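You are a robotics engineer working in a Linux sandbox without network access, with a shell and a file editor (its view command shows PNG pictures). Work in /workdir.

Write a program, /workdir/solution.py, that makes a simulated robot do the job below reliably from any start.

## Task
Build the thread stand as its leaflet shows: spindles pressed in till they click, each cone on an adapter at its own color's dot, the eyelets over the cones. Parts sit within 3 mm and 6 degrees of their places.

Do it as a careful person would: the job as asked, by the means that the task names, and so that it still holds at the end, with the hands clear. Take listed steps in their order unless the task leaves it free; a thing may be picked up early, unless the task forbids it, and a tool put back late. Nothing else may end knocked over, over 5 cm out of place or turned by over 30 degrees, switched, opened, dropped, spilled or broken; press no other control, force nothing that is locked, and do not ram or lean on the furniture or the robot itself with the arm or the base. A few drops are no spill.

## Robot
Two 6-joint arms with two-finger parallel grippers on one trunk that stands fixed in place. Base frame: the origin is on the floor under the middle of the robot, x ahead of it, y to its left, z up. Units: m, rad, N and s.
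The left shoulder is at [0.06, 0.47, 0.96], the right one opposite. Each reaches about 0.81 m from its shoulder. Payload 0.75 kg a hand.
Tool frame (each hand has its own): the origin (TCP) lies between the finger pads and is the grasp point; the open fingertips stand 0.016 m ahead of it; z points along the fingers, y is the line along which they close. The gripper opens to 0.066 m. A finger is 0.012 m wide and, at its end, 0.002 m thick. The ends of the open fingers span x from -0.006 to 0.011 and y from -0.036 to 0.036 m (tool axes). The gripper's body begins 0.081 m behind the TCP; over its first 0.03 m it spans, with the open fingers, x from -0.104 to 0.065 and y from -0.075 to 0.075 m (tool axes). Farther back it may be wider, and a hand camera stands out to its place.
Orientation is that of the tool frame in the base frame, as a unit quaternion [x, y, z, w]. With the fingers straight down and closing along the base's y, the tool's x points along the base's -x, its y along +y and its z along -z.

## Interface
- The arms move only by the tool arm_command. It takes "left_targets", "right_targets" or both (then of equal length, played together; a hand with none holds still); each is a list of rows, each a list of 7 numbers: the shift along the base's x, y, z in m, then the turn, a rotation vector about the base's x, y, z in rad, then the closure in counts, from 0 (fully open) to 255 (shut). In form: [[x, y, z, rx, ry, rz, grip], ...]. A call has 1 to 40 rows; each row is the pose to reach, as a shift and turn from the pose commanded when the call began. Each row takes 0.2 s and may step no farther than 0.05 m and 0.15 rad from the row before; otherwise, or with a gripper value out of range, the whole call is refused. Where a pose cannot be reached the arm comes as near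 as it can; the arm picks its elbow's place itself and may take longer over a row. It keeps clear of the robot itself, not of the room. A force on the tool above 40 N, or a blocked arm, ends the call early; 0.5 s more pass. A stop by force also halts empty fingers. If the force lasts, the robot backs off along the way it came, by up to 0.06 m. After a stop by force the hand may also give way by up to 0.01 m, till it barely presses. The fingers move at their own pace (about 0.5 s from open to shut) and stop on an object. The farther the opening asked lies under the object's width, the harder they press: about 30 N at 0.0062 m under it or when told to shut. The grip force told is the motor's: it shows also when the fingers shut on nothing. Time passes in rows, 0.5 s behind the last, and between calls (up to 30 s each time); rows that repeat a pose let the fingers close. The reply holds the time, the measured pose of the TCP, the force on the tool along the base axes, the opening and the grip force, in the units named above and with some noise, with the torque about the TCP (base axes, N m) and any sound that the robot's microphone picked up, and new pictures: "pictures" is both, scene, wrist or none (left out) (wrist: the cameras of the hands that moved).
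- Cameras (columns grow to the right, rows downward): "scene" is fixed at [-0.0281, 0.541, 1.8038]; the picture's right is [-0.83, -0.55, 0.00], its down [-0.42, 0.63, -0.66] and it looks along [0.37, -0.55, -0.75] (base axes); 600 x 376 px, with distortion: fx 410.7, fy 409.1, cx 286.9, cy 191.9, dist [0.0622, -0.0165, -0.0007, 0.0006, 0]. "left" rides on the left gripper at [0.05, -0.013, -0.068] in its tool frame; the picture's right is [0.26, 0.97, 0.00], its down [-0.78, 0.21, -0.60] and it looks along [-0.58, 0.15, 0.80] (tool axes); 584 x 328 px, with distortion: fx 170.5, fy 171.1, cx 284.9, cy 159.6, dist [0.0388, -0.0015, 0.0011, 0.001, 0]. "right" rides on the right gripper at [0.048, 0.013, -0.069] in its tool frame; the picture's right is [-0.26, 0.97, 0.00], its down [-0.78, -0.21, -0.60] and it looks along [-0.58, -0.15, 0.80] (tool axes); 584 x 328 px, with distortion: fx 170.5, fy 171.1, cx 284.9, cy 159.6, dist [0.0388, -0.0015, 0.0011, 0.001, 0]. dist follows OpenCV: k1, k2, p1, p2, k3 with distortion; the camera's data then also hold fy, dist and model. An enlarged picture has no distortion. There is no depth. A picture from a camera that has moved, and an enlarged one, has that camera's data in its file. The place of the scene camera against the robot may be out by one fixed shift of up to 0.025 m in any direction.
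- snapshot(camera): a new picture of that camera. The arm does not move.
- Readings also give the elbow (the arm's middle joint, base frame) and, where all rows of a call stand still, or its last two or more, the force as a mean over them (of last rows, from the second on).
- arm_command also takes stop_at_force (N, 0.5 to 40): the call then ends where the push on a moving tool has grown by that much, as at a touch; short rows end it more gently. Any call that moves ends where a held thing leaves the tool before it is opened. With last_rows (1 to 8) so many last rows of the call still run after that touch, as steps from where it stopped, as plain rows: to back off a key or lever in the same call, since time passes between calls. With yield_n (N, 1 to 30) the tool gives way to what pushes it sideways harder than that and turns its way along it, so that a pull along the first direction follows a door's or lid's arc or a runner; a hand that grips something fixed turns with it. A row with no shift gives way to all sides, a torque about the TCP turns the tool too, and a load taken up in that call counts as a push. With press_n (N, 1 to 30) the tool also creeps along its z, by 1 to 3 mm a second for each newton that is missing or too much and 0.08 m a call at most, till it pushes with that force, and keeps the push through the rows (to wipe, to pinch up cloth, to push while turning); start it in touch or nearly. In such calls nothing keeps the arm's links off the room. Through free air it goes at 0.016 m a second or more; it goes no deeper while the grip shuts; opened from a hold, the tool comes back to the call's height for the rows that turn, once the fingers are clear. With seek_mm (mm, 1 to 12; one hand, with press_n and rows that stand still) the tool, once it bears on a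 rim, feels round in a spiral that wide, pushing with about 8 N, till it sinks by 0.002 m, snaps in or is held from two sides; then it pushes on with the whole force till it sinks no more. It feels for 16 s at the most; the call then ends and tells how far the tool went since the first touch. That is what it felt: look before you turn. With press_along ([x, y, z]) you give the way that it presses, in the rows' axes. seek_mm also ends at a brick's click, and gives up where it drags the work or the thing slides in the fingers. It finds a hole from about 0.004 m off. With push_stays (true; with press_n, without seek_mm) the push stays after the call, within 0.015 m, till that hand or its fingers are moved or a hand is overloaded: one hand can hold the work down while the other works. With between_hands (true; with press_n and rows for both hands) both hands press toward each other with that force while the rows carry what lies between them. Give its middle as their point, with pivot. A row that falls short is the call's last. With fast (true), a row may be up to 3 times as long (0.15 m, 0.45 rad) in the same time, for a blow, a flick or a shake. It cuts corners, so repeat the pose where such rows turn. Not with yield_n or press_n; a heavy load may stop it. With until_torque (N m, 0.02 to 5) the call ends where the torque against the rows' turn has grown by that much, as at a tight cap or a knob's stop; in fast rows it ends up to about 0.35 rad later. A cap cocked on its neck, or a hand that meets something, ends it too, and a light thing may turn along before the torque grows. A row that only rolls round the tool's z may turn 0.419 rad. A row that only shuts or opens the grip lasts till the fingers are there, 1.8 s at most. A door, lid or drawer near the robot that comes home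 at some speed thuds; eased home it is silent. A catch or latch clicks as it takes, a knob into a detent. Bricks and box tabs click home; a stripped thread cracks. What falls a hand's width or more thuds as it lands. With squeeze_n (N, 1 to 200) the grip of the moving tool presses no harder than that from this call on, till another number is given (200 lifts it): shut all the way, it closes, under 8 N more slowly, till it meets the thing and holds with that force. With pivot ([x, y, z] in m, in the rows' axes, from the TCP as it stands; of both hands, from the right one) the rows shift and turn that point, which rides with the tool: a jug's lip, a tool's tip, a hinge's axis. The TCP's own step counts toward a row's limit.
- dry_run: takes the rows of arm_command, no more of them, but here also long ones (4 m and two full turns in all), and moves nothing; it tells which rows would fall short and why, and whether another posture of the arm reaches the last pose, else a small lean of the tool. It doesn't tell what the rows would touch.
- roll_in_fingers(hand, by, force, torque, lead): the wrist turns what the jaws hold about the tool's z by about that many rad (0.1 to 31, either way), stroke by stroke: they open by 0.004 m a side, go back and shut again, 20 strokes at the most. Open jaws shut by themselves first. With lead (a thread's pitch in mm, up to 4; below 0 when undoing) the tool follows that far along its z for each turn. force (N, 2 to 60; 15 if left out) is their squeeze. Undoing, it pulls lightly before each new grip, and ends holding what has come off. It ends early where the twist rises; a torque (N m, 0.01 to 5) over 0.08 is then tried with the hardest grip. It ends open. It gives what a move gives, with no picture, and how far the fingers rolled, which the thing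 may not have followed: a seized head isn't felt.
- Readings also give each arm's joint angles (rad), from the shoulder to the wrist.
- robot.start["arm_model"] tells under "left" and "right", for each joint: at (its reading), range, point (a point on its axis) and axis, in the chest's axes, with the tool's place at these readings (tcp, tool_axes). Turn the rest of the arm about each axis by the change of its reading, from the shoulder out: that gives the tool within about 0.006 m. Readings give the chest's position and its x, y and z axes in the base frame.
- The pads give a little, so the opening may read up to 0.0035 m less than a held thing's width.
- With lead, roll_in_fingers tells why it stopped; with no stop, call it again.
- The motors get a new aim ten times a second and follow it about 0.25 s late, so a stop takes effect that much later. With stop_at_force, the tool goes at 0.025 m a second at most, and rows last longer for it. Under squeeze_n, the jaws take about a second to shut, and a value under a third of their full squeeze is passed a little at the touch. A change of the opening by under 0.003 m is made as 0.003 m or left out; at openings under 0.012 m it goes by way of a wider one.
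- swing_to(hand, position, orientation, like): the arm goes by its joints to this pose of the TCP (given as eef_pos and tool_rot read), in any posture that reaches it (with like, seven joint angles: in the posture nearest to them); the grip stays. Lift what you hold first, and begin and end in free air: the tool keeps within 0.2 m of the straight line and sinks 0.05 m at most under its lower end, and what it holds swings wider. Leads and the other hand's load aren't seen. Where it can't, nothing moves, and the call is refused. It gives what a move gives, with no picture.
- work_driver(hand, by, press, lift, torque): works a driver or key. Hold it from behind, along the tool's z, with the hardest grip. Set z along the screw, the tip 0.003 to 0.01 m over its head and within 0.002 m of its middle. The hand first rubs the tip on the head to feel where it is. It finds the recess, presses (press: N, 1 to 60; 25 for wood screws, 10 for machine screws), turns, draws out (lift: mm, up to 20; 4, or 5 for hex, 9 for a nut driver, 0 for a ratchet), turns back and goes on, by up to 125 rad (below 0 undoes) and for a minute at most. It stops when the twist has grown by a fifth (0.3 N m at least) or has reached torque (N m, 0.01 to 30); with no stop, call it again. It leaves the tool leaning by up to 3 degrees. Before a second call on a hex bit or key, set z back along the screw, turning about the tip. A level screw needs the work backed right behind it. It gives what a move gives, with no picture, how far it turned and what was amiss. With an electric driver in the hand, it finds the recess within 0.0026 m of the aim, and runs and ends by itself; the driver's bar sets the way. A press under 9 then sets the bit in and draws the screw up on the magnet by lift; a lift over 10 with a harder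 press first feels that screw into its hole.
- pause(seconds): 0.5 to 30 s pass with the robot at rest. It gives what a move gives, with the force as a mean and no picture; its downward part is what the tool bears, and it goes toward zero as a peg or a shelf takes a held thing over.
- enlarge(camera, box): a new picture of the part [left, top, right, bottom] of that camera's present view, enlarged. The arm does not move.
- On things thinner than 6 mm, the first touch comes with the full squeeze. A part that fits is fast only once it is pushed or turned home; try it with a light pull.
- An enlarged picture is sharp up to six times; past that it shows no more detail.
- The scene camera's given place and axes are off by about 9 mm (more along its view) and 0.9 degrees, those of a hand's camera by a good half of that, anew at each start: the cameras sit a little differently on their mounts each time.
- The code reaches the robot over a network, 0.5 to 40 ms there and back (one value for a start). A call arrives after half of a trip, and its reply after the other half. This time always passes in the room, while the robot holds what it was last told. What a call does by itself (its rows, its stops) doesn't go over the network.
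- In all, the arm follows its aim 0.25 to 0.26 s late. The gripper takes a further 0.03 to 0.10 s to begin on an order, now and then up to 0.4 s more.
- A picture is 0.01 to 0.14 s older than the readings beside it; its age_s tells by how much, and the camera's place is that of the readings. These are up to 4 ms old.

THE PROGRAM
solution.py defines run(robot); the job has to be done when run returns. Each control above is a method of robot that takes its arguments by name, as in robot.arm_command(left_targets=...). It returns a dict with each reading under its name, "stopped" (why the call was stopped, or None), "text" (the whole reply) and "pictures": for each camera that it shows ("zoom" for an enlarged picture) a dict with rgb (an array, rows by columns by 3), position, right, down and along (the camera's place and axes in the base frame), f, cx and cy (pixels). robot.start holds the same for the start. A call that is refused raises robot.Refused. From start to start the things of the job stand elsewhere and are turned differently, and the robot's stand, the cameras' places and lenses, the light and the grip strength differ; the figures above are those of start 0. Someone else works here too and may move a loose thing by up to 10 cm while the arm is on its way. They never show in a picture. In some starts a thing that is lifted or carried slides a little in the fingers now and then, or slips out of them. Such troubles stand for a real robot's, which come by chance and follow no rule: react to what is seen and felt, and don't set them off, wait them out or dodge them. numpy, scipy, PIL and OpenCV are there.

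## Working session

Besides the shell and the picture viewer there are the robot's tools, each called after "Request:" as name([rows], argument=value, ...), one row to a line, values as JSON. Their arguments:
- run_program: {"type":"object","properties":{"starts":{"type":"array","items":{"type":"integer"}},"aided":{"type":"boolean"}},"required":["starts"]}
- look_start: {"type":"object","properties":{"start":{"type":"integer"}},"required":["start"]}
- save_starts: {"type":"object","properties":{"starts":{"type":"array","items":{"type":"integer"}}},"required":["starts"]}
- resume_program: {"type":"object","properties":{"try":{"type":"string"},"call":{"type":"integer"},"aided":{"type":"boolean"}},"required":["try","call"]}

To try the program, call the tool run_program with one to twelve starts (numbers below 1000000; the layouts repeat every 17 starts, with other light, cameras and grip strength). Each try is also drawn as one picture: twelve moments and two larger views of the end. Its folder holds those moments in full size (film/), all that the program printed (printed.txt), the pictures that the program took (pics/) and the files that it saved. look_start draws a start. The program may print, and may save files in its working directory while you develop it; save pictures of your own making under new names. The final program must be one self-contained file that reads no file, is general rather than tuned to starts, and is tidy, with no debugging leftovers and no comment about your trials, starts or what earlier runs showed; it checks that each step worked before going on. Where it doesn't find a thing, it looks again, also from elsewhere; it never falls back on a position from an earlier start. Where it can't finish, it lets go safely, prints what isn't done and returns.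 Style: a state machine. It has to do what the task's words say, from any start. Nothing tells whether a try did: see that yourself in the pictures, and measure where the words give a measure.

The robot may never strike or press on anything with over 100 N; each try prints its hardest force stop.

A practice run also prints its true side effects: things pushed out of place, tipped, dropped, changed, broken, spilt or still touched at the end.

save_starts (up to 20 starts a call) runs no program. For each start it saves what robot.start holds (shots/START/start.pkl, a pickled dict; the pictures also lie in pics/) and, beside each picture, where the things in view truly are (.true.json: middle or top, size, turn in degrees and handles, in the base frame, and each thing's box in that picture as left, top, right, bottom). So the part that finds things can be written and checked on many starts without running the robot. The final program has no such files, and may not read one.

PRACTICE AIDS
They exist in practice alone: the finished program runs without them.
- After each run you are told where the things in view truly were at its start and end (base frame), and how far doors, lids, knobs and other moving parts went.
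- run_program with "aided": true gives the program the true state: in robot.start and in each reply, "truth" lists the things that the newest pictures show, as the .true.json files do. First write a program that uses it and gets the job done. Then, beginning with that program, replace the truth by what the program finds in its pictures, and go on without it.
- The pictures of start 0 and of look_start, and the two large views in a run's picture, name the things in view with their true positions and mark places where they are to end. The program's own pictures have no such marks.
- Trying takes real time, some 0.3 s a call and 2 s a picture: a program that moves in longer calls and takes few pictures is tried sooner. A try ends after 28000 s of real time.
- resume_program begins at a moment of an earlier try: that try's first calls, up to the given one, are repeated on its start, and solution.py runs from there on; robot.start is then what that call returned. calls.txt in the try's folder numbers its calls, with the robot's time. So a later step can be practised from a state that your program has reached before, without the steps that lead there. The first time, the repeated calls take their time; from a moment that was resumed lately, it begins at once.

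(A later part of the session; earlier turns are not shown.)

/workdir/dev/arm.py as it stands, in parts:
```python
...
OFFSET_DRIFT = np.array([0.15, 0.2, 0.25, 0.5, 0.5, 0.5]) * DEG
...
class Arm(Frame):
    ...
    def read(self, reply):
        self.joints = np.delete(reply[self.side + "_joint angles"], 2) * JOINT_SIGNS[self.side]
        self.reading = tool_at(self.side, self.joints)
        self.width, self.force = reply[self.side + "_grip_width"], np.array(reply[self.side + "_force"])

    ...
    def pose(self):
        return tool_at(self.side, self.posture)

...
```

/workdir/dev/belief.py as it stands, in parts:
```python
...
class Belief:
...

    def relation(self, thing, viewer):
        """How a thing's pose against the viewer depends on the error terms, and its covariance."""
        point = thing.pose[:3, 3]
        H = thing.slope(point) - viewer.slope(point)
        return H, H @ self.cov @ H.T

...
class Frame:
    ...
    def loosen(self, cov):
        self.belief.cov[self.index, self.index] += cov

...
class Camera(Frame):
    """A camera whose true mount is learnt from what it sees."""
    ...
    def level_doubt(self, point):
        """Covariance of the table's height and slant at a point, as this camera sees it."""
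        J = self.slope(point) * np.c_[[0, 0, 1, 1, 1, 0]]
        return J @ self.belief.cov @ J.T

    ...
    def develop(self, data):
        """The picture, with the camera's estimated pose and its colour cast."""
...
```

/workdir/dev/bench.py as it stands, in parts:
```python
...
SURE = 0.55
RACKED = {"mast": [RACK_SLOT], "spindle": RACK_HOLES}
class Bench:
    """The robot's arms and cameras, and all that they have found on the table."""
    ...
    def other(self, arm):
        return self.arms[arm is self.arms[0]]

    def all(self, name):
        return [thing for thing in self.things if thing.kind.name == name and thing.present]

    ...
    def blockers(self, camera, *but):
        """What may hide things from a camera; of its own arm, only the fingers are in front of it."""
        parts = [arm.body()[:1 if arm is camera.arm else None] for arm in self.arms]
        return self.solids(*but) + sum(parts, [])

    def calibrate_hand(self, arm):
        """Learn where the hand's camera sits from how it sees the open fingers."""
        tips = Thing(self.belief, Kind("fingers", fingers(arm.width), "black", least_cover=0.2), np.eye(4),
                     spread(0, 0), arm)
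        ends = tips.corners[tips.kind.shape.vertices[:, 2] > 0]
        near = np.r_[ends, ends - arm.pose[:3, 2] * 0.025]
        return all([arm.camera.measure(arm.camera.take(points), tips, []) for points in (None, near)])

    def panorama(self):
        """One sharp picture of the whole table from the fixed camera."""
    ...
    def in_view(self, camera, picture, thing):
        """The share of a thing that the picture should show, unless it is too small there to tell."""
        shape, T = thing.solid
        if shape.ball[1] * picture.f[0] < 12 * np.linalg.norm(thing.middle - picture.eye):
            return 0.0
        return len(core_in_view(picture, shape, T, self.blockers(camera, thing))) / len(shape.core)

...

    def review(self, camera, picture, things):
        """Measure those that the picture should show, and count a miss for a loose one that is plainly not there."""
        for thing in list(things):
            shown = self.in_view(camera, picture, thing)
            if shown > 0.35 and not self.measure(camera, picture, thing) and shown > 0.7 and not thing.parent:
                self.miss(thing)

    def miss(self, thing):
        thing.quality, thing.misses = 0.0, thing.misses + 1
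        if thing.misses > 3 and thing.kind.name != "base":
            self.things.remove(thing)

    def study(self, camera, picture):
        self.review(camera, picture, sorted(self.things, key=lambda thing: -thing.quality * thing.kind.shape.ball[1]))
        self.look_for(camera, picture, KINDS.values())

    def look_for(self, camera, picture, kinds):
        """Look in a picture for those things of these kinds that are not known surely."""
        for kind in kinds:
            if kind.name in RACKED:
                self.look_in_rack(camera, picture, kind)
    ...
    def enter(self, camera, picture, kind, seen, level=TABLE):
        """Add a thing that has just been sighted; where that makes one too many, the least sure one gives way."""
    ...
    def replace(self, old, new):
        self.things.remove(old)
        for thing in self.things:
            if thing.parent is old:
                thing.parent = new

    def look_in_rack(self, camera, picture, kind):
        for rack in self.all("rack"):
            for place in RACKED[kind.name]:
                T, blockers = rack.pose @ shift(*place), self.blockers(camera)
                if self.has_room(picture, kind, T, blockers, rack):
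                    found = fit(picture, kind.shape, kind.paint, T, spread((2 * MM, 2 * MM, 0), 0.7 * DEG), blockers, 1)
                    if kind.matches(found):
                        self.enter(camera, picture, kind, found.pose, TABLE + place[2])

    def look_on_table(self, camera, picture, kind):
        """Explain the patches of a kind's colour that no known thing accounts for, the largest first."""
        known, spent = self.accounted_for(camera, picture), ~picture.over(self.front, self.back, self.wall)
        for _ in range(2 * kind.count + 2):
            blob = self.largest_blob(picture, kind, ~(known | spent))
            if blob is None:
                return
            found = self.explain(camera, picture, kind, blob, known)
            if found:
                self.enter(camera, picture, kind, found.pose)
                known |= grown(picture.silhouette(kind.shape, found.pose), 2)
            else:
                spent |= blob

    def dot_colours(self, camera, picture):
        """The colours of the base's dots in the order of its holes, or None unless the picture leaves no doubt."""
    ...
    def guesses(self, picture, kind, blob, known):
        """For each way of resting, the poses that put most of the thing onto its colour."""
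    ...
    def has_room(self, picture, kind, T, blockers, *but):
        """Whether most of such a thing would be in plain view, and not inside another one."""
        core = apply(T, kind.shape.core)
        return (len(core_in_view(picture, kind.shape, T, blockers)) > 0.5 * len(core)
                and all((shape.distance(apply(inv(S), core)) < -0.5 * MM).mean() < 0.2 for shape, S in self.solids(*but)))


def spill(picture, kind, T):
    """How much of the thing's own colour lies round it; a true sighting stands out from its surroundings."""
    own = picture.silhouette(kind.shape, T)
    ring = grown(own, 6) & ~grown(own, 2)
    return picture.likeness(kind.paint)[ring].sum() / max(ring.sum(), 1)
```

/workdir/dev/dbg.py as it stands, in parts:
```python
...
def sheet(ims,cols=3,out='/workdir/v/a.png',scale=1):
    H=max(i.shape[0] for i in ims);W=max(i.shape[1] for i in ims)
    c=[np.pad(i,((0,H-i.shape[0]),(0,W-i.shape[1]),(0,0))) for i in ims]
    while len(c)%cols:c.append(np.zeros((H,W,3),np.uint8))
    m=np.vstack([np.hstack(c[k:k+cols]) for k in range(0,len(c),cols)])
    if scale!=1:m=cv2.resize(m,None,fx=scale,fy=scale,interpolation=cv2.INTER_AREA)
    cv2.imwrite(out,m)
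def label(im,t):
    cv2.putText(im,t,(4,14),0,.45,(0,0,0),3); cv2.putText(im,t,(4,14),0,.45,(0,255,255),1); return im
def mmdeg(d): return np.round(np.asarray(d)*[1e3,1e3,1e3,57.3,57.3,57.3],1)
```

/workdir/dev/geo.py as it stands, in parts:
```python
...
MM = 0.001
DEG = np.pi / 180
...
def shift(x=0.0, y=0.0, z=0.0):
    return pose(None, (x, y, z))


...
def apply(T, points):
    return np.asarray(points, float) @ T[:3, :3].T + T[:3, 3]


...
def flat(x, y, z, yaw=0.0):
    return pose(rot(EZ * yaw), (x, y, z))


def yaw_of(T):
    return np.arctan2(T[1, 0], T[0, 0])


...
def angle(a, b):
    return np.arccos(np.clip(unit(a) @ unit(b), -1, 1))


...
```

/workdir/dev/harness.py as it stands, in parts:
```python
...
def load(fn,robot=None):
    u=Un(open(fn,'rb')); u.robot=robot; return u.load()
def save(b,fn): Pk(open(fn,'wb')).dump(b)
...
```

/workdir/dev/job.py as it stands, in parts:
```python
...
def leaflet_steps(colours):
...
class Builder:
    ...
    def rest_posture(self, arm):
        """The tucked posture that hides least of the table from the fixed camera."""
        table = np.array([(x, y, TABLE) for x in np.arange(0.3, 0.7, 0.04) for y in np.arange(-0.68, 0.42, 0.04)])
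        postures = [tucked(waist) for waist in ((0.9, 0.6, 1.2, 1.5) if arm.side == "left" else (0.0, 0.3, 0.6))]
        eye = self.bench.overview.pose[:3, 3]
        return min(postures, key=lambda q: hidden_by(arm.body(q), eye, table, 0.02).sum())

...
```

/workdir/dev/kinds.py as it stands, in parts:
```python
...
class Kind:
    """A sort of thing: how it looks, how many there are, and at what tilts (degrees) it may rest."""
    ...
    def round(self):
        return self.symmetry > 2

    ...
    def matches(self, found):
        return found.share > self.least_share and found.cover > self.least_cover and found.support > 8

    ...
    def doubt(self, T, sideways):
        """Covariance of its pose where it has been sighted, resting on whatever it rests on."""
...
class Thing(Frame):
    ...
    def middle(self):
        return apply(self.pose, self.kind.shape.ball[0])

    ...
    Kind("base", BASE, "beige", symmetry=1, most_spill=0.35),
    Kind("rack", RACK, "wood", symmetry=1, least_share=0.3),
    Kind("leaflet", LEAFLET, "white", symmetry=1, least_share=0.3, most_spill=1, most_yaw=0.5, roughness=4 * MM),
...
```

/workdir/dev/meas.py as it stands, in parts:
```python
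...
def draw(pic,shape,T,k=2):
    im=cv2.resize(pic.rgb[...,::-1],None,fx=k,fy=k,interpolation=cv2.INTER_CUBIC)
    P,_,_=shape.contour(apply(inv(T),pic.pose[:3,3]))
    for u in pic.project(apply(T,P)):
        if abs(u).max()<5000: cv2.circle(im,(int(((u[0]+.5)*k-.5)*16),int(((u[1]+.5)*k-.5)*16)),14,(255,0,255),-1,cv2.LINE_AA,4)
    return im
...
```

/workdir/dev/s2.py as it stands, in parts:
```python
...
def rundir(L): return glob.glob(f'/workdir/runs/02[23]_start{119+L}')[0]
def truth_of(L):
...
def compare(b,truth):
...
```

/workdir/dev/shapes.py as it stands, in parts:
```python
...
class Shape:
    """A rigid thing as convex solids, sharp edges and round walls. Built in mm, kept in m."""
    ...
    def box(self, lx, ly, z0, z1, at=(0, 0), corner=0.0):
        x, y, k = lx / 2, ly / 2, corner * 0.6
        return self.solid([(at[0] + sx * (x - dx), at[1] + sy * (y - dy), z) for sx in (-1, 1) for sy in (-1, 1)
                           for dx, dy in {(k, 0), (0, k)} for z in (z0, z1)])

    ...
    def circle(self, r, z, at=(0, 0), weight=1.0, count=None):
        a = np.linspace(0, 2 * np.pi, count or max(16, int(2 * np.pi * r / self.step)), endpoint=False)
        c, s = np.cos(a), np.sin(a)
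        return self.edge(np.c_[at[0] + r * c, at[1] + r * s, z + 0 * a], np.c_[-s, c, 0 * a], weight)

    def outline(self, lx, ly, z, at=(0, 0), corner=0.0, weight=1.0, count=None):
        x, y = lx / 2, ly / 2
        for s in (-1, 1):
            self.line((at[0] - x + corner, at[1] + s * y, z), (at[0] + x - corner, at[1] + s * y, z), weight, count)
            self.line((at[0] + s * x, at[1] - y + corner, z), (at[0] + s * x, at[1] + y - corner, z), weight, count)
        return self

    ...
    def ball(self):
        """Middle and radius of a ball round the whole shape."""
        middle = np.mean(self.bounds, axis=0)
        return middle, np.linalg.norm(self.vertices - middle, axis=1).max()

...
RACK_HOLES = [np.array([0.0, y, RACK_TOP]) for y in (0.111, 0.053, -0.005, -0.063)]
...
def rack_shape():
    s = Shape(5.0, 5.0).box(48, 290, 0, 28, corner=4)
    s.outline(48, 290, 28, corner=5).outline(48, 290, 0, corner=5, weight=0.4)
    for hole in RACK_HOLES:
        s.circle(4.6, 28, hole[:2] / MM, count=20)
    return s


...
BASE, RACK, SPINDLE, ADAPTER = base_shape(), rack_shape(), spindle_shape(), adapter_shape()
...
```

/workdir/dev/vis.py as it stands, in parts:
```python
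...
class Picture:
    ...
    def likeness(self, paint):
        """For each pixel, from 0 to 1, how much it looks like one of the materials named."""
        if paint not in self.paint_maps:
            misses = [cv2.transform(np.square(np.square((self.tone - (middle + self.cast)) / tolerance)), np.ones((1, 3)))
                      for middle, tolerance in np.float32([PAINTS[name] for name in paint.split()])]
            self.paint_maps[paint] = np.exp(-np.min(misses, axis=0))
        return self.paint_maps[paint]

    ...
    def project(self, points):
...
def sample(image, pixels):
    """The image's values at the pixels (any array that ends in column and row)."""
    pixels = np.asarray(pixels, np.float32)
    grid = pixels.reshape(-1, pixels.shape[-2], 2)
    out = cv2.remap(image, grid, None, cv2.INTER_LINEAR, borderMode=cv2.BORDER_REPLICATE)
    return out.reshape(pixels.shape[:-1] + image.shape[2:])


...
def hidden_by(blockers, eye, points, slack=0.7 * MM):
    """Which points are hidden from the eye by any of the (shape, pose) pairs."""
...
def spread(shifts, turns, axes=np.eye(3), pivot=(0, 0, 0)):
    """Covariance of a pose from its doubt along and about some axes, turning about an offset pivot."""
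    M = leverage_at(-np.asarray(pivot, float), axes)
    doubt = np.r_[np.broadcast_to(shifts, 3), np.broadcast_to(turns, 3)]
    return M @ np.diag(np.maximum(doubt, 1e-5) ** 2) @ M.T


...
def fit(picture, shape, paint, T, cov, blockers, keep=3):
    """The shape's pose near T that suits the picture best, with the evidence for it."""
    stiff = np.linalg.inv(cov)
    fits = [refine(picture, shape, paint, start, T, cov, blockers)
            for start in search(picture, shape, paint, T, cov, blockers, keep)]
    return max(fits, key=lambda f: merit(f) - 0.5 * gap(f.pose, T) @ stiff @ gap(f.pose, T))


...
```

```bash
cd /workdir/dev; cat > s3.py <<'E'
"""offline replay of the recorded surveys: s3.py [layouts]"""
from s2 import *
import bench as BM
class Fake:
    def __init__(s,st): s.start=st
WHY=os.environ.get('WHY','').split(',')
def explain(self,camera,picture,kind,blob,known,*a):
    if kind.name in WHY:
        bl=self.blockers(camera); G=self.guesses(picture,kind,blob,known)
        print(camera.name,kind.name,'blob',blob.sum(),np.argwhere(blob).mean(0)[::-1],'guesses',len(G))
        for T in G:
            f=fit(picture,kind.shape,kind.paint,T,kind.doubt(T,0.002+0.06*kind.shape.ball[1]+2*kind.roughness)+camera.level_doubt(T[:3,3]),bl,2)
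            print(f'   {T[:2,3]*1e3} yaw {yaw_of(T)/DEG:.0f} room {self.has_room(picture,kind,T,bl)} spill {spill(picture,kind,T):.2f} -> {f.pose[:2,3]*1e3} yaw {yaw_of(f.pose)/DEG:.0f} tilt {angle(f.pose[:3,2],EZ)/DEG:.0f} sh {f.share:.2f} cov {f.cover:.2f} sup {f.support:.0f} spill {spill(picture,kind,f.pose):.2f}')
    return E0(self,camera,picture,kind,blob,known,*a)
E0=Bench.explain; Bench.explain=explain
def show(b,cam,p):
    p.pose=cam.pose; im=None
    for t in b.things: im=draw(p,[t.solid],blockers=b.blockers(cam,t),im=im,col=(255,0,255) if t.present else (0,0,255))
    return im if im is not None else p.rgb[...,::-1].copy()
def one(L,verbose=False):
    shots=pickle.load(open(rundir(L)+'/shots.pkl','rb')); moves,st=pickle.load(open(rundir(L)+'/moves.pkl','rb'))
    b0=load(glob.glob(rundir(L)+'/st/0000*')[0]).bench
    B=load(glob.glob(rundir(L)+'/st/0000*')[0]); b=B.bench; it=iter(shots); t0=time.time()
    Camera.shoot=lambda s,points=None: next(it)[1]
    if verbose:
        M0=Camera.measure
        def measure(s,picture,thing,blockers,seen=None):
            T=inv(s.pose)@thing.pose; f=M0(s,picture,thing,blockers,seen); d=gap(inv(s.pose)@thing.pose,T)
            if not WHY[0] or thing.kind.name in WHY: print(f"   {s.name} {'new ' if seen is not None else ''}{thing.kind.name} {thing.middle[:2]} "+(f"sh{f.share:.2f} cov{f.cover:.2f} sup{f.support:.0f} d{mmdeg(d)}" if f else 'FAILED'))
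            return f
        Camera.measure=measure
    for a in b.arms: b.calibrate_hand(a); a.joints=B.rest_posture(a); a.loosen(np.diag(OFFSET_DRIFT**2))
    p=b.panorama(); b.study(b.overview,p); ims=[label(show(b,b.overview,p),f'L{L}')]; cols=[b.one('base') and b.dot_colours(b.overview,p)]
    for n,d,_ in it:
        a=b.arms[n=='right']; b.other(a).joints=B.rest_posture(b.other(a)); a.loosen(np.diag(OFFSET_DRIFT**2)*.6)
        p=a.camera.develop(d); b.study(a.camera,p); ims.append(show(b,a.camera,p)); cols.append(b.one('base') and b.dot_colours(a.camera,p))
    for a in b.arms: a.joints=B.rest_posture(a)
    B.steps=leaflet_steps(next(c for c in cols if c)); save(B,f'../data/sv{L}.pkl')
    print(L,f'{time.time()-t0:.0f}s',sum(bool(c) for c in cols),compare(b,truth_of(L)),flush=True)
    if verbose: print([f'{t.kind.name} {t.quality:.2f}' for t in b.things]); cv2.imwrite('../v/b.png',ims[0]); sheet(ims[1:],3)
if __name__=='__main__':
    from multiprocessing import Pool
    Ls=[int(a) for a in sys.argv[1:]] or range(17)
    with Pool(2) as P: P.starmap(one,[(L,len(Ls)<2) for L in Ls],1)
E
python s3.py 12 | cut -c1-150
```

```text
   left fingers [0.3  0.47] sh0.89 cov0.74 sup107 d[-1.6  0.4  8.  -0.  -0.2 -0.3]
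   left fingers [0.3  0.47] sh0.89 cov0.80 sup89 d[ 0.   0.  -0.   0.  -0.1 -0. ]
   right fingers [ 0.31 -0.28] sh0.89 cov0.57 sup114 d[-0.1 -0.1  0.8  0.  -0.   0.2]
   right fingers [ 0.31 -0.28] sh0.83 cov0.67 sup83 d[-0.   0.1 -0.1 -0.   0.1  0. ]
   scene new base [ 0.57 -0.2 ] sh0.78 cov0.79 sup276 d[ -0.5  -9.2 -11.3  -0.2   0.4  -1. ]
   scene new rack [0.48 0.14] sh0.78 cov0.56 sup137 d[ 0.1  2.1  0.7  0.1 -0.  -0. ]
   scene new leaflet [ 0.77 -0.2 ] sh0.93 cov0.96 sup166 d[ 4.7  3.1 -6.6 -0.   0.   0. ]
   scene new vase [ 0.75 -0.52] sh0.47 cov0.95 sup66 d[ 1.6 -1.6  3.1 -0.   0.  -0. ]
   scene new dish [0.71 0.24] sh0.73 cov0.80 sup59 d[-0.1  1.4 -0.8  0.   0.  -0.1]
   scene new red cone [ 0.49 -0.6 ] sh0.72 cov0.93 sup81 d[ 0.4 -0.5  1.3 -0.  -0.   0. ]
   scene new yellow cone [ 0.53 -0.43] sh0.82 cov0.91 sup95 d[ 0.2 -0.7  1.  -0.   0.  -0. ]
   scene new green cone [ 0.45 -0.44] sh0.83 cov0.92 sup100 d[ 0.3 -0.8  0.9 -0.   0.  -0. ]
   scene new blue cone [ 0.56 -0.54] sh0.79 cov0.91 sup84 d[ 0.4 -0.8  1.4 -0.   0.  -0. ]
   scene new spool [0.59 0.12] sh0.52 cov0.83 sup44 d[ 0.4  0.4 -0.6  0.   0.  -0. ]
   scene new bar [ 0.63 -0.5 ] sh0.70 cov0.63 sup151 d[-0.2  0.7 -1.7  0.1  0.   0. ]
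   scene new mast [0.49 0.02] sh0.73 cov0.91 sup118 d[-0.2 -0.2  0.4 -0.  -1.5 -0.9]
   scene new spindle [0.48 0.08] sh0.88 cov0.99 sup107 d[ 0.  0. -0. -0.  0. -0.]
   scene new spindle [0.52 0.16] sh0.81 cov0.95 sup87 d[ 0.1  0.2 -0.3  0.   0.   0. ]
   scene new spindle [0.4  0.21] sh0.53 cov0.53 sup38 d[  3.8   9.2 -16.1   0.1  -2.3  -1.2]
   scene new adapter [ 0.48 -0.08] sh0.88 cov0.89 sup63 d[-0.   0.3 -0.3  0.   0.  -0. ]
   scene new adapter [ 0.47 -0.19] sh0.88 cov0.94 sup60 d[-0.   0.1  0.   0.  -0.   0. ]
   scene new adapter [ 0.47 -0.27] sh0.81 cov0.95 sup53 d[ 0.2 -0.5  1.   0.  -0.   0. ]
   scene new adapter [ 0.46 -0.36] sh0.79 cov0.96 sup49 d[ 0.3 -0.7  1.3  0.  -0.   0. ]
   scene new thimble [ 0.64 -0.02] sh0.36 cov0.80 sup13 d[-0.  -0.3  0.5  0.   0.  -0. ]
   left rack [0.47 0.14] sh0.94 cov0.93 sup190 d[-1.   2.2  4.9 -2.5  0.6  2. ]
   left dish [0.71 0.23] sh0.83 cov0.92 sup77 d[-2.   2.1  3.4  0.1 -0.2 -0. ]
   left spindle [0.48 0.07] sh0.86 cov0.94 sup116 d[-0.  -0.2 -0.5 -0.3 -0.1  0.1]
   left spindle [0.52 0.16] sh0.85 cov0.91 sup40 d[-0.1  0.1 -0.2 -0.8 -0.6  0. ]
   left spindle [0.39 0.21] FAILED
   left new spindle [0.5  0.28] sh0.86 cov0.89 sup96 d[ 0.  -0.1  0.1  0.   0.   0. ]
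   left new spindle [0.43 0.21] sh0.91 cov0.86 sup101 d[ 0.   0.2 -0.3  0.   0.   0. ]
   left leaflet [ 0.77 -0.21] sh0.90 cov0.90 sup36 d[-0.4  5.3  1.  -0.3 -0.  -0.1]
   left dish [0.71 0.23] sh0.87 cov0.75 sup43 d[ 0.8 -2.2 -0.2  0.2  0.1 -0.1]
   left mast [0.48 0.02] sh0.87 cov0.93 sup111 d[ 1.9 -2.3 -1.6  0.1 -0.   0.5]
   left spindle [0.48 0.07] sh0.82 cov0.96 sup122 d[-0.9  0.5  1.9 -0.2 -0.1 -0. ]
   left spindle [0.52 0.16] sh0.90 cov0.94 sup141 d[-0.1  0.2 -0.  -0.6  0.  -0.1]
   left adapter [ 0.46 -0.19] sh0.86 cov0.87 sup49 d[ 0.2  0.   0.5  0.   0.1 -0. ]
   left adapter [ 0.48 -0.08] sh0.95 cov0.81 sup68 d[-0.   0.   0.1  0.   0.   0. ]
   left spool [0.58 0.11] sh0.66 cov0.85 sup51 d[ 0.2  0.1  0.1 -0.   0.   0. ]
   right bar [ 0.63 -0.51] sh0.87 cov0.71 sup255 d[ 0.6  2.6  4.9 -0.1  0.5  1.3]
   right green cone [ 0.45 -0.44] sh0.82 cov0.46 sup52 d[ 2.5  0.8 -1.3  0.6 -0.9  0.3]
   right yellow cone [ 0.53 -0.43] sh0.81 cov0.58 sup85 d[ 0.7  0.3 -2.2  0.4  0.1  0.2]
   right blue cone [ 0.56 -0.54] sh0.78 cov0.77 sup98 d[ 0.7 -0.  -0.2  0.1  0.1 -0.1]
   right red cone [ 0.49 -0.6 ] sh0.85 cov0.76 sup112 d[-0.7  0.6  0.4  0.1 -0.  -0.1]
   right leaflet [ 0.78 -0.2 ] sh0.95 cov0.97 sup36 d[-0.1  2.7  0.4 -0.2 -0.   0.1]
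   right base [ 0.58 -0.2 ] sh0.88 cov0.96 sup194 d[-3.6 -2.9 -0.9  0.3 -0.2 -0.2]
   right bar [ 0.64 -0.5 ] sh0.84 cov0.52 sup179 d[ 1.  -0.3  1.4 -0.   0.3  0. ]
   right green cone [ 0.46 -0.44] sh0.88 cov0.77 sup75 d[-0.3  0.3  0.6  0.   0.1 -0. ]
   right yellow cone [ 0.54 -0.42] sh0.87 cov0.79 sup113 d[ 0. -0.  0.  0.  0.  0.]
   right blue cone [ 0.57 -0.53] sh0.90 cov0.99 sup53 d[ 0.  -0.1 -0.  -0.  -0.   0. ]
   right adapter [ 0.47 -0.19] sh0.85 cov0.66 sup68 d[ 0.7 -0.1 -0.5  0.   0.  -0. ]
   right adapter [ 0.48 -0.08] sh0.88 cov0.58 sup69 d[ 0.3  0.1 -0.3  0.   0.   0. ]
   right adapter [ 0.47 -0.27] sh0.84 cov0.70 sup68 d[ 0.3  0.  -0.   0.   0.  -0. ]
   right adapter [ 0.47 -0.36] sh0.93 cov0.78 sup82 d[ 0.1 -0.   0.1 -0.   0.   0. ]
   right leaflet [ 0.78 -0.2 ] sh0.96 cov0.99 sup57 d[-4.3  0.2  0.1  0.  -0.3  0.1]
   right rack [0.48 0.14] sh0.94 cov0.47 sup67 d[ 1.8 -0.9 -1.   0.1  0.1  0.1]
   right base [ 0.58 -0.2 ] sh0.85 cov0.95 sup277 d[-0.9  0.7 -0.6 -0.   0.  -0.1]
   right spindle [0.48 0.08] sh0.91 cov0.76 sup80 d[ 0.  -0.1 -0.  -0.   0.  -0. ]
   right adapter [ 0.47 -0.19] sh0.88 cov0.78 sup79 d[-0.1  0.1  0.1 -0.   0.  -0. ]
   right adapter [ 0.48 -0.08] sh0.88 cov0.71 sup69 d[-0. -0. -0.  0.  0.  0.]
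   right adapter [ 0.47 -0.27] sh0.93 cov0.81 sup94 d[-0.1  0.1  0.1  0.   0.  -0. ]
12 20s 2 off [-1. -5.] worst 9 vase YAW mast 6/3.0
['base 0.85', 'rack 0.87', 'leaflet 0.95', 'vase 0.45', 'dish 0.76', 'red cone 0.68', 'yellow cone 0.75', 'green cone 0.76', 'blue cone 0.88', 'spool 
```

```bash
cd /workdir/dev; grep -v "^#" ../runs/023_start131/log.txt | cut -c1-120 | sed -n 8,62p; python s3.py
```

```text
== call 6 SURVEY  done 0 wall 10 cpu 1
   #13 scene new base sh0.78 cov0.79 sup276 d[ -0.5  -9.2 -11.3  -0.2   0.4  -1. ]
   #13 scene new rack sh0.71 cov0.61 sup108 d[ 0.3  1.7 -0.4  0.  -0.1 -0.1]
   #13 scene new leaflet sh0.49 cov0.80 sup87 d[-1.9  1.5 -2.2  0.   1.5  0.9]
   #13 scene new vase sh0.47 cov0.95 sup66 d[ 1.3 -1.3  2.6 -0.   0.  -0. ]
   #13 scene new dish sh0.72 cov0.80 sup58 d[ 0.   1.4 -1.   0.   0.  -0.1]
   #13 scene new red cone sh0.72 cov0.93 sup81 d[ 0.5 -0.6  1.7  0.  -0.   0. ]
   #13 scene new yellow cone sh0.82 cov0.91 sup95 d[ 0.3 -0.8  1.2 -0.   0.  -0. ]
   #13 scene new green cone sh0.83 cov0.92 sup100 d[ 0.3 -0.9  1.  -0.   0.  -0. ]
   #13 scene new blue cone sh0.79 cov0.91 sup84 d[ 0.4 -0.8  1.5 -0.   0.  -0. ]
   #13 scene new spool sh0.52 cov0.83 sup44 d[ 0.3  0.5 -0.7  0.   0.  -0. ]
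   #13 scene new bar sh0.70 cov0.63 sup150 d[ 0.1 -0.3 -0.1  0.1  0.   0. ]
   #13 scene new spindle sh0.88 cov0.99 sup107 d[-0.  -0.   0.1 -0.   0.  -0. ]
   #13 scene new spindle sh0.81 cov0.95 sup87 d[ 0.1  0.2 -0.3  0.   0.   0. ]
   #13 scene new adapter sh0.88 cov0.89 sup63 d[-0.   0.3 -0.4  0.   0.  -0. ]
   #13 scene new adapter sh0.88 cov0.94 sup60 d[-0.   0.1  0.   0.  -0.   0. ]
   #13 scene new adapter sh0.81 cov0.95 sup53 d[ 0.2 -0.6  1.1  0.  -0.   0. ]
   #13 scene new adapter sh0.79 cov0.96 sup49 d[ 0.3 -0.7  1.4  0.  -0.   0. ]
      travel 1 legs miss [-3.1  0.9  2.1 -0.   0.3 -0.3] q[-0.4   0.27  1.14 -0.01  1.57  0.04] off[0. 0. 0. 0. 0. 0.] s
   #16 left rack sh0.70 cov0.89 sup138 d[-46.9   8.5  15.8  -2.6   0.4   2. ]
   #16 left dish FAILED
   #16 left spindle FAILED
   #16 left spindle FAILED
   #16 left new dish sh0.85 cov0.92 sup79 d[-0.4  0.2  1.1  0.1 -0.1 -0.1]
   #16 left new spindle sh0.85 cov0.94 sup115 d[-0.   0.1 -0.2 -0.2 -0.   0.1]
   #16 left new spindle sh0.90 cov0.86 sup101 d[-0.3  0.3 -0.2 -0.1 -0.1 -0.2]
   #16 left new spindle sh0.86 cov0.89 sup96 d[-0.   0.1  0.6  0.4  0.5  0.2]
   #16 left new spindle sh0.67 cov0.82 sup36 d[-0.1  1.2  0.8 -1.2  0.3 -1.3]
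   #16 left new spindle sh0.61 cov0.67 sup28 d[-1.3  0.   0.8 -0.1 -0.2 -0.5]
      travel 1 legs miss [-0.2 -0.6 -0.3  0.1 -0.3 -0.2] q[-0.77  0.47  0.91  0.04  1.37 -0.02] off[ 3.92 -0.35  0.43 -2
   #18 left leaflet sh0.78 cov0.93 sup39 d[13.6 -1.   0.7  0.2 -0.5  0.6]
   #18 left rack sh0.58 cov0.68 sup73 d[ 7.2  8.2  7.4 -0.6  0.3  0.9]
   #18 left dish sh0.88 cov0.76 sup45 d[-0.8 -1.4  0.5  0.1 -0.1 -0.1]
   #18 left spindle sh0.82 cov0.96 sup120 d[-2.2 -0.4  0.  -0.3  0.4 -0.3]
   #18 left spindle FAILED
   #18 left adapter FAILED
   #18 left spool FAILED
   #18 left new spool sh0.65 cov0.85 sup51 d[0.  0.  0.1 0.  0.  0. ]
   #18 left new spindle sh0.90 cov0.94 sup141 d[-0.  -0.1  0.  -0.  -0.   0. ]
   #18 left new spindle sh0.58 cov0.59 sup44 d[ 0.2 -0.1 -0.   0.1 -0.1 -0. ]
   #18 left new spindle sh0.48 cov0.70 sup35 d[ 0.3 -0.3 -0.5 -0.2 -1.1 -0.3]
   #18 left new adapter sh0.94 cov0.81 sup67 d[ 0.  -0.2  0.1  0.   0.   0. ]
   #18 left new adapter sh0.73 cov0.85 sup28 d[ 1.5 -0.4 -0.7  1.1  1.3  1.2]
   #18 left new adapter sh0.85 cov0.88 sup50 d[-1.2  0.3  0.9  0.   0.   0. ]
      travel 1 legs miss [1.5 0.8 0.3 0.1 0.1 0. ] q[ 0.56 -0.61  1.75  0.05  1.8  -0.01] off[ 1.91 -0.04 -0.05 -2.79  2
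      travel 1 legs miss [ 0.6 -0.3 -0.8  0.3  0.   0. ] q[-0.05  0.33  1.    0.01  1.81 -0.03] off[0. 0. 0. 0. 0. 0.] s
   #22 right bar sh0.85 cov0.75 sup230 d[37.3 -6.4 -5.4  0.7  2.3  1. ]
   #22 right green cone sh0.86 cov0.46 sup53 d[ 7.6 -0.8 -0.4  0.1 -2.   0.3]
   #22 right yellow cone sh0.82 cov0.56 sup84 d[ 0.8 -1.1 -0.8 -0.   0.1 -0.1]
   #22 right blue cone sh0.76 cov0.77 sup96 d[ 0.7 -1.  -0.7 -0.1 -0.1 -0. ]
   #22 right red cone sh0.84 cov0.76 sup110 d[-0.3  0.1 -0.2  0.1 -0.1 -0.1]
      travel 1 legs miss [ 1.5  2.4 -0.5 -0.2 -0.   0.2] q[0.38 0.18 1.26 0.02 1.54 0.05] off[-3.49  0.14 -0.04 -1.09 -0
   #24 right leaflet sh0.94 cov0.98 sup36 d[ 0.4  1.   0.4 -0.   0.8 -0.9]
   #24 right base sh0.86 cov0.96 sup189 d[-2.7  7.   9.9 -0.7 -0.4 -0.3]
   #24 right bar sh0.86 cov0.52 sup188 d[-0.4  0.3 -0.2 -0.  -0.  -0.1]
1 18s 3 off [-5. -0.] worst 7 vase MISS thimble[0.59, 0.03]
0 20s 3 off [1. 4.] worst 3 vase MISS mast[0.414, -0.01]; MISS spindle[0.511, 0.154]; MISS thimble[0.59, -0.02]; FALSE spindle [0.46 0.07] q0.85
2 16s 3 off [2. 2.] worst 6 vase 
3 22s 3 off [-1. -6.] worst 8 thimble MISS mast[0.386, 0.03]
4 17s 3 off [ 3. -5.] worst 6 vase 
5 19s 3 off [4. 1.] worst 4 vase MISS thimble[0.64, 0.03]
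6 15s 3 off [1. 4.] worst 7 vase MISS thimble[0.54, -0.07]
7 16s 3 off [ 8. -7.] worst 7 rack MISS thimble[0.59, 0.03]
8 15s 3 off [-4. -2.] worst 4 vase MISS thimble[0.54, -0.02]; FALSE thimble [0.74 0.51] q0.32
9 11s 3 off [ 1. -4.] worst 5 blue cone TILT adapter 98/0; MISS adapter[0.437, -0.211]
10 14s 3 off [0. 3.] worst 9 vase 
11 14s 3 off [1. 3.] worst 5 vase 
12 16s 2 off [-1. -5.] worst 9 vase YAW mast 6/3.0
13 14s 3 off [-0.  0.] worst 3 dish 
14 14s 2 off [ 1. -2.] worst 10 vase MISS thimble[0.54, -0.02]
15 14s 2 off [-2. -4.] worst 7 vase 
16 12s 3 off [-1. -3.] worst 5 red cone 
```

```bash
cd /workdir/dev; python - <<'E'
s=open('shapes.py').read()
s=s.replace('''    s.outline(48, 290, 28, corner=5).outline(48, 290, 0, corner=5, weight=0.4)
    for hole in RACK_HOLES:
        s.circle(4.6, 28, hole[:2] / MM, count=20)
    return s
''','''    return s.outline(48, 290, 28, corner=5).outline(48, 290, 0, corner=5, weight=0.4)
''').replace("s = Shape(5.0, 5.0).box(48, 290","s = Shape(4.0, 5.0).box(48, 290")
open('shapes.py','w').write(s)
s=open('kinds.py').read()
s=s.replace('Kind("rack", RACK, "wood", symmetry=1,','Kind("rack", RACK, "wood", symmetry=2,')
open('kinds.py','w').write(s)
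s=open('belief.py').read()
s=s.replace('''    def relation(self''','''    def saved(self):
        return self.cov.copy(), [dict(vars(frame)) for frame in self.frames]

    def restore(self, saved):
        self.cov = saved[0].copy()
        for frame, state in zip(self.frames, saved[1]):
            vars(frame).update(state)

    def relation(self''')
open('belief.py','w').write(s)
s=open('bench.py').read()
a=s.index('    def review(self'); b=s.index('    def miss(self')
s=s[:a]+'''    def review(self, camera, picture, things):
        """Measure those that the picture should show, and count a miss for a loose one that is plainly not there."""
        shown = {thing: self.in_view(camera, picture, thing) for thing in things}
        due = sorted((thing for thing in things if shown[thing] > 0.35), key=lambda t: -t.quality * t.kind.shape.ball[1])
        before, outcomes = self.belief.saved(), []
        # The first one measured sets the view for the others; where many of them then fail, another goes first.
        for first in range(3):
            self.belief.restore(before)
            failed = [thing for thing in due[first:] + due[:first] if not self.measure(camera, picture, thing)]
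            outcomes.append((sum(thing.quality for thing in failed), first, failed, self.belief.saved()))
            if len(due) < first + 3 or sum(thing.quality > SURE for thing in failed) < 2:
                break
        _, _, failed, after = min(outcomes)
        self.belief.restore(after)
        picture.pose = camera.pose
        for thing in failed:
            if shown[thing] > 0.7 and not thing.parent:
                self.miss(thing)

'''+s[b:]
s=s.replace("self.review(camera, picture, sorted(self.things, key=lambda thing: -thing.quality * thing.kind.shape.ball[1]))","self.review(camera, picture, self.things)")
a=s.index('    def look_in_rack'); b=s.index('    def look_on_table')
s=s[:a]+'''    def look_in_rack(self, camera, picture, kind):
        for rack in self.all("rack"):
            doubt = spread((2 * MM, 4 * MM, 0), (0.7 * DEG, 0.7 * DEG, 2 * DEG), rack.pose[:3, :3])
            for T in (rack.pose @ twin @ shift(*place) for twin in rack.kind.twins for place in RACKED[kind.name]):
                blockers = self.blockers(camera)
                if self.has_room(picture, kind, T, blockers, rack):
                    found = fit(picture, kind.shape, kind.paint, T, doubt, blockers, 1)
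                    if kind.matches(found) and self.has_room(picture, kind, found.pose, blockers, rack):
                        self.enter(camera, picture, kind, found.pose, T[2, 3])

'''+s[b:]
open('bench.py','w').write(s)
E
python s3.py; python s3.py 9 | cut -c1-150 | grep -i "adapter"
```

```text
1 16s 3 off [-5. -0.] worst 7 vase MISS thimble[0.59, 0.03]
0 19s 3 off [ 7. -9.] worst 18 rack MISS mast[0.414, -0.01]; MISS spindle[0.511, 0.154]; MISS spindle[0.441, 0.099]; MISS spindle[0.427, 0.043]; YAW rack -10/-14.0; MISS thimble[0.59, -0.02]; FALSE spindle [0.45 0.08] q0.85; FALSE spindle [0.44 0.08] q0.80; FALSE spindle [0.43 0.02] q0.80
2 13s 3 off [4. 0.] worst 6 dish 
3 19s 3 off [-1. -6.] worst 6 vase MISS mast[0.386, 0.03]
4 16s 3 off [ 4. -4.] worst 6 vase MISS leaflet[0.74, -0.17]
5 15s 3 off [3. 0.] worst 5 thimble 
6 15s 3 off [1. 4.] worst 7 vase MISS thimble[0.54, -0.07]
7 13s 3 off [ 3. -0.] worst 5 vase 
8 15s 3 off [-1. -5.] worst 4 vase MISS thimble[0.54, -0.02]; FALSE thimble [0.68 0.56] q0.32
9 11s 3 off [ 0. -5.] worst 4 blue cone MISS adapter[0.437, -0.211]; ghost adapter [ 0.44 -0.15] q0.00
10 14s 3 off [1. 2.] worst 10 vase 
11 14s 3 off [1. 3.] worst 5 vase 
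13 13s 3 off [-0.  0.] worst 6 rack 
12 15s 2 off [ 0. -6.] worst 11 vase YAW mast 6/3.0
14 14s 2 off [ 1. -1.] worst 9 vase 
15 14s 2 off [-2. -5.] worst 7 vase 
16 12s 3 off [-1. -3.] worst 6 red cone 
   scene new adapter [ 0.44 -0.26] sh0.84 cov0.72 sup54 d[ 0.   0.1  0.   0.  -0.  -0. ]
   scene new adapter [ 0.43 -0.06] sh0.82 cov0.78 sup49 d[ 0.   0.1 -0.   0.   0.  -0. ]
   left adapter [ 0.45 -0.07] sh0.90 cov0.92 sup79 d[ 0.4 -0.3  0.4  0.   0.   0. ]
   left new adapter [ 0.44 -0.15] sh0.51 cov0.94 sup42 d[ 5.  -0.9 -2.4  0.3 -0.3  0. ]
   right adapter [ 0.45 -0.08] sh0.83 cov0.70 sup34 d[-0.1 -0.2 -0.1 -0.   0.  -0. ]
   right adapter [ 0.45 -0.28] sh0.84 cov0.69 sup59 d[ 0.  -0.1 -0.1  0.   0.   0. ]
   right adapter [ 0.44 -0.15] FAILED
   right new adapter [ 0.44 -0.16] sh0.75 cov0.66 sup42 d[-0.1  0.  -0.   0.  -0.  -0. ]
   right adapter [ 0.45 -0.08] sh0.78 cov0.71 sup75 d[ 0.   0.2  0.2  0.  -0.   0. ]
   right adapter [ 0.44 -0.16] sh0.93 cov0.67 sup46 d[-0.2  0.  -0.1 -0.  -0.   0. ]
9 10s 3 off [ 0. -5.] worst 4 blue cone MISS adapter[0.437, -0.211]; ghost adapter [ 0.44 -0.15] q0.00
```

```bash
cd /workdir/dev; cp ../v/a.png ../v/c.png; WHY=rack,mast python s3.py 0 | cut -c1-150 | head -40; python - <<'E'
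import cv2,numpy as np
a=cv2.imread('/workdir/v/b.png'); b=cv2.imread('/workdir/v/a.png')[:328,:1168]; c=cv2.imread('/workdir/v/c.png')[328:,:1168]
a=cv2.resize(a,None,fx=1168/a.shape[1],fy=1168/a.shape[1],interpolation=cv2.INTER_AREA); cv2.imwrite('/workdir/v/a.png',np.vstack([a,b,c]))
E
```

```text
scene mast blob 28691 [354.32 532.46] guesses 2
   [851.07 380.5 ] yaw -20 room True spill 0.80 -> [854.11 390.99] yaw -43 tilt 90 sh 0.28 cov 0.95 sup 54 spill 0.65
   [849.32 399.36] yaw -90 room True spill 0.64 -> [848.07 401.01] yaw 91 tilt 94 sh 0.15 cov 0.94 sup 28 spill 0.53
scene mast blob 4922 [1076.92  224.84] guesses 2
   [ 684.38 -685.7 ] yaw -39 room True spill 0.82 -> [ 711.27 -672.43] yaw -29 tilt 90 sh 0.20 cov 0.76 sup 12 spill 0.44
   [ 783.87 -767.02] yaw 147 room True spill 0.79 -> [ 778.07 -770.51] yaw -32 tilt 94 sh 0.09 cov 0.93 sup 10 spill 0.75
scene mast blob 4711 [777.2  441.14] guesses 2
   [902.88 -56.61] yaw 158 room True spill 0.62 -> [901.46 -53.69] yaw -20 tilt 92 sh 0.09 cov 0.89 sup 11 spill 0.62
   [869.49  70.52] yaw -140 room True spill 0.63 -> [871.46  69.73] yaw -140 tilt 90 sh 0.13 cov 0.85 sup 18 spill 0.65
scene mast blob 3339 [1249.1   278.97] guesses 2
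   [ 412.76 -885.2 ] yaw 106 room True spill 0.76 -> [ 425.16 -881.08] yaw -76 tilt 90 sh 0.07 cov 0.73 sup 8 spill 0.74
   [ 605.89 -694.7 ] yaw 180 room True spill 0.50 -> [ 607.88 -688.88] yaw 180 tilt 88 sh 0.28 cov 0.86 sup 34 spill 0.55
left rack blob 14094 [184.99 100.29] guesses 2
   [432.53 120.8 ] yaw -18 room True spill 0.09 -> [445.54 113.53] yaw -9 tilt 0 sh 0.66 cov 0.79 sup 77 spill 0.01
   [539.77  73.84] yaw 40 room False spill 0.18 -> [534.37  75.2 ] yaw 39 tilt 0 sh 0.20 cov 0.98 sup 7 spill 0.17
   left new rack [0.45 0.11] sh0.67 cov0.79 sup78 d[ 0.   0.3 -0.5 -0.1 -0.  -0. ]
left mast blob 4039 [501.06  23.28] guesses 2
   [487.54 264.77] yaw 137 room True spill 0.36 -> [492.26 270.62] yaw -37 tilt 90 sh 0.08 cov 0.54 sup 11 spill 0.38
   [383.81 381.6 ] yaw -50 room True spill 0.34 -> [373.96 387.69] yaw 128 tilt 92 sh 0.10 cov 0.48 sup 14 spill 0.32
left mast blob 2402 [332.61 134.71] guesses 2
   [509.86 292.26] yaw -120 room False spill 0.10 -> [509.09 292.7 ] yaw 59 tilt 90 sh 0.18 cov 0.89 sup 9 spill 0.10
   [449.46 288.51] yaw -53 room True spill 0.36 -> [452.4  288.31] yaw 124 tilt 92 sh 0.24 cov 0.75 sup 14 spill 0.45
left mast blob 2362 [37.44 88.39] guesses 2
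   [436.58  25.1 ] yaw 72 room False spill 0.43 -> [436.11  25.14] yaw -107 tilt 90 sh 0.99 cov 0.00 sup 2 spill 0.41
   [425.97  39.28] yaw 18 room False spill 0.57 -> [426.51  37.79] yaw 17 tilt 90 sh 0.19 cov 0.13 sup 3 spill 0.60
left mast blob 539 [323.96 236.49] guesses 2
   [462.34 273.44] yaw 6 room True spill 0.33 -> [460.25 266.51] yaw 7 tilt 89 sh 0.10 cov 0.48 sup 12 spill 0.36
   [604.96 270.21] yaw 177 room True spill 0.33 -> [602.61 266.17] yaw -2 tilt 90 sh 0.16 cov 0.46 sup 15 spill 0.33
   left rack [0.45 0.12] sh0.79 cov0.78 sup102 d[  5.7 -13.9  -3.7   1.7   0.2   0.8]
left mast blob 4207 [43.2  27.68] guesses 2
   [465.63  33.95] yaw -145 room False spill 0.24 -> [461.37  39.17] yaw 31 tilt 96 sh 0.03 cov 0.52 sup 2 spill 0.16
   [342.69 -45.81] yaw 32 room False spill 0.24 -> [331.12 -33.78] yaw -145 tilt 94 sh 0.03 cov 0.37 sup 2 spill 0.25
left mast blob 3383 [428.77 115.26] guesses 2
   [513.77 188.36] yaw -118 room False spill 0.33 -> [510.99 191.33] yaw -113 tilt 84 sh 0.19 cov 0.64 sup 11 spill 0.32
   [430.64  70.39] yaw 53 room False spill 0.22 -> [426.45  69.49] yaw -126 tilt 90 sh 0.26 cov 0.80 sup 14 spill 0.22
left mast blob 2582 [215.44 113.95] guesses 2
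   [590.78 -47.74] yaw 167 room True spill 0.34 -> [591.27 -44.94] yaw -13 tilt 91 sh 0.11 cov 0.66 sup 10 spill 0.31
   [438.7   27.76] yaw -24 room False spill 0.37 -> [437.77  23.63] yaw -24 tilt 89 sh 0.16 cov 0.61 sup 18 spill 0.38
left mast blob 2038 [288.08 107.91] guesses 2
   [518.48 188.24] yaw -124 room False spill 0.28 -> [517.47 188.84] yaw 55 tilt 90 sh 0.16 cov 0.76 sup 6 spill 0.26
```

View /workdir/v/a.png

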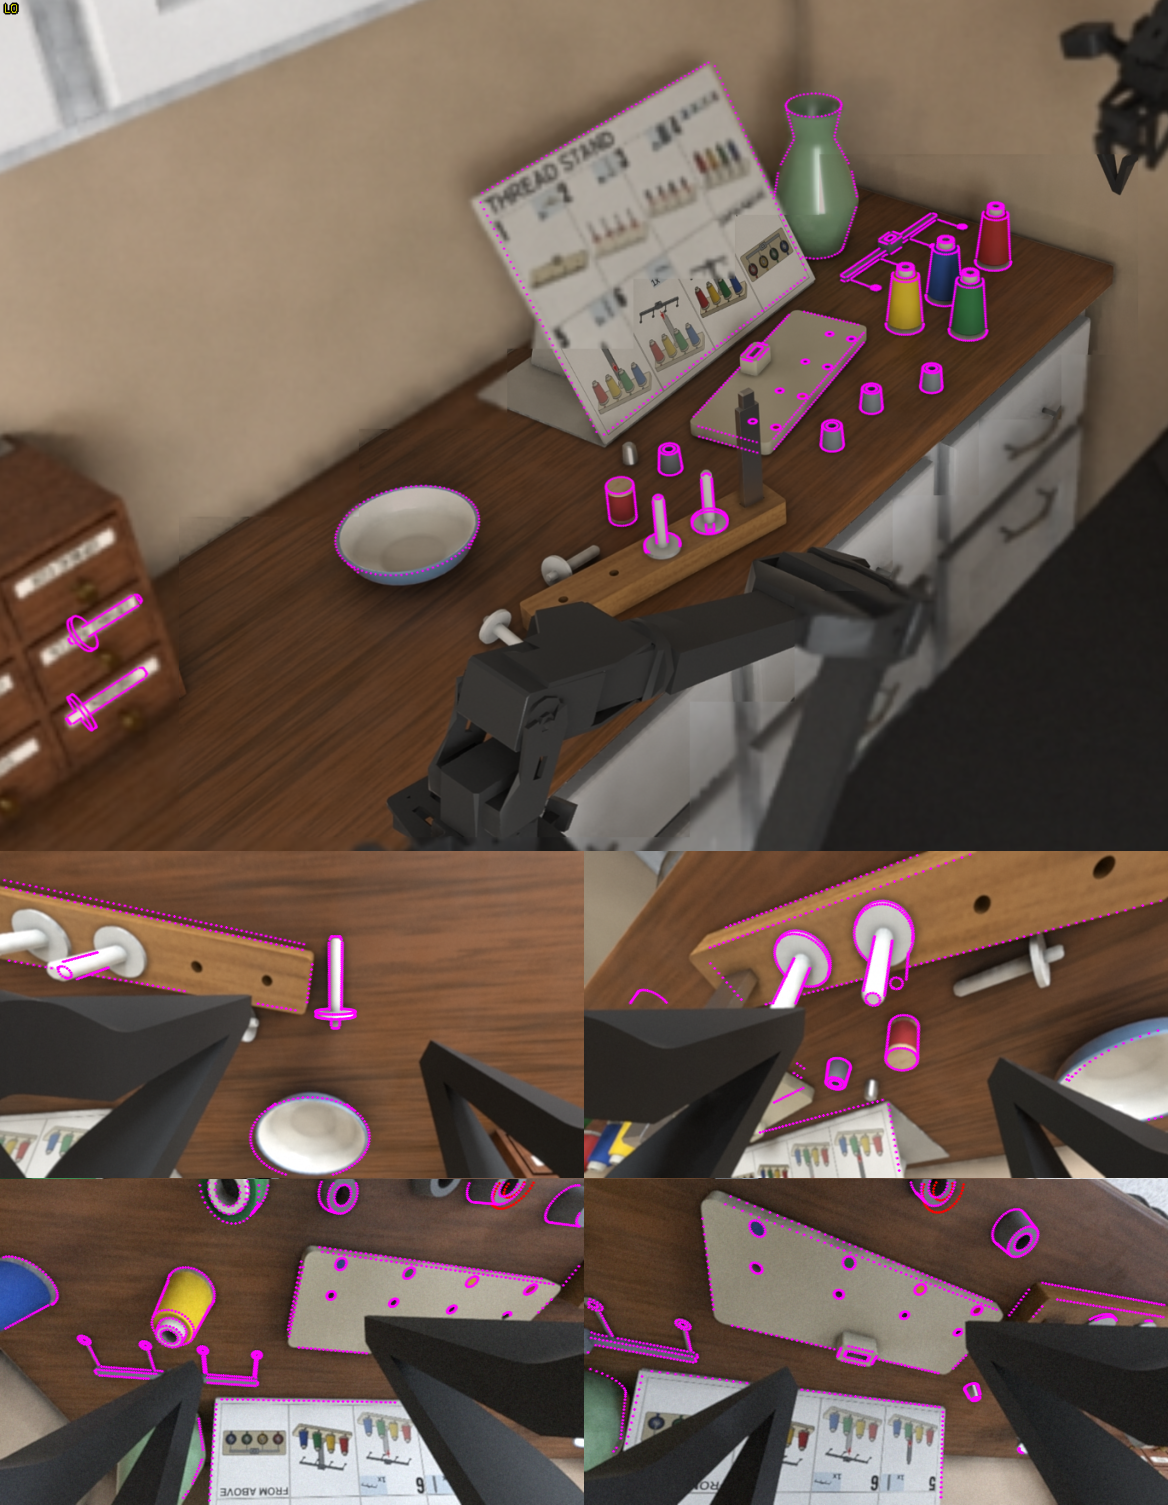

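```bash
cd /workdir/dev; cat > c7.py <<'E'
from s2 import *
for L in range(17):
    shots=pickle.load(open(rundir(L)+'/shots.pkl','rb')); B=load(glob.glob(rundir(L)+'/st/*zend*')[0]); b=B.bench
    tr=[t for t in truth_of(L) if t['name']=='spindle rack'][0]; T=flat(*tr['centre'][:2],TABLE,(tr['yaw']+90)*DEG)
    it=iter(shots[4:]); Camera.shoot=lambda s,points=None: next(it)[1]
    p=b.panorama(); pts=apply(T,np.array([(x,y,.028) for x in (-.012,.012) for y in np.arange(-.13,.13,.01)]))
    ok=~hidden_by(b.blockers(b.overview,*b.all('rack')),p.eye,pts); u=p.project(pts[ok]); t=sample(p.tone,u)-p.cast
    ring=apply(T,np.array([(x,y,0) for x in (-.05,.07) for y in np.arange(-.13,.13,.01)])); r=sample(p.tone,p.project(ring))-p.cast
    print(L,ok.sum(),np.percentile(t,25,0),np.percentile(t,75,0),'like',np.median(sample(p.likeness('wood'),u)).round(2),'table',np.median(r,0),p.cast)
E
python c7.py
```

```text
0 30 [-0.03 -0.12  0.23] [ 0.05 -0.1   0.35] like 0.8 table [-0.07  0.01 -0.12] [ 0.84 -0.02  3.98]
1 49 [ 0.03 -0.18  0.35] [ 0.08 -0.14  0.43] like 1.0 table [-0.02  0.01 -0.1 ] [ 0.77 -0.07  4.26]
2 44 [ 0.   -0.12  0.36] [ 0.03 -0.1   0.45] like 0.8 table [-0.06  0.03  0.  ] [ 0.73 -0.03  4.06]
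3 10 [-0.01 -0.12  0.32] [ 0.   -0.08  0.45] like 0.63 table [-0.73  0.01 -0.14] [ 0.8  -0.01  4.03]
4 44 [-0.01 -0.14  0.37] [ 0.06 -0.11  0.46] like 0.93 table [-0.04  0.03 -0.01] [ 0.87 -0.03  4.09]
5 43 [-0.01 -0.14  0.27] [ 0.04 -0.11  0.43] like 0.96 table [-0.05  0.03 -0.02] [0.73 0.07 4.37]
6 50 [-0.   -0.14  0.43] [ 0.04 -0.12  0.49] like 0.97 table [-0.05  0.02  0.05] [ 0.84 -0.    4.19]
7 42 [-0.1  -0.11 -0.5 ] [-0.01  0.05  0.42] like 0.0 table [-0.08  0.06  0.03] [0.66 0.01 4.2 ]
8 47 [ 0.   -0.14  0.33] [ 0.04 -0.12  0.37] like 0.96 table [-0.03  0.01 -0.12] [ 0.82 -0.    4.17]
9 28 [-0.05 -0.1   0.11] [ 0.   -0.08  0.56] like 0.47 table [-0.1   0.04  0.12] [0.67 0.04 4.03]
10 38 [-0.01 -0.18  0.44] [ 0.03 -0.12  0.6 ] like 0.96 table [0.03 0.01 0.04] [0.93 0.01 4.3 ]
11 50 [ 0.03 -0.18  0.3 ] [ 0.07 -0.15  0.37] like 1.0 table [-0.01  0.01 -0.16] [ 0.58 -0.08  4.23]
12 47 [ 0.05 -0.17  0.4 ] [ 0.08 -0.13  0.52] like 0.99 table [-0.    0.01 -0.04] [ 0.85 -0.04  4.09]
13 44 [-0.01 -0.12  0.4 ] [ 0.02 -0.1   0.45] like 0.81 table [-0.24  0.03  0.35] [ 0.74 -0.03  4.03]
14 39 [-0.02 -0.16  0.36] [ 0.01 -0.13  0.51] like 0.99 table [0.02 0.   0.02] [0.77 0.   4.24]
15 49 [-0.   -0.14  0.3 ] [ 0.05 -0.12  0.36] like 0.97 table [-0.03  0.02 -0.07] [ 0.77 -0.03  4.18]
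16 39 [-0.02 -0.14  0.32] [ 0.02 -0.11  0.44] like 0.95 table [-0.07  0.03 -0.03] [0.78 0.02 4.17]
```

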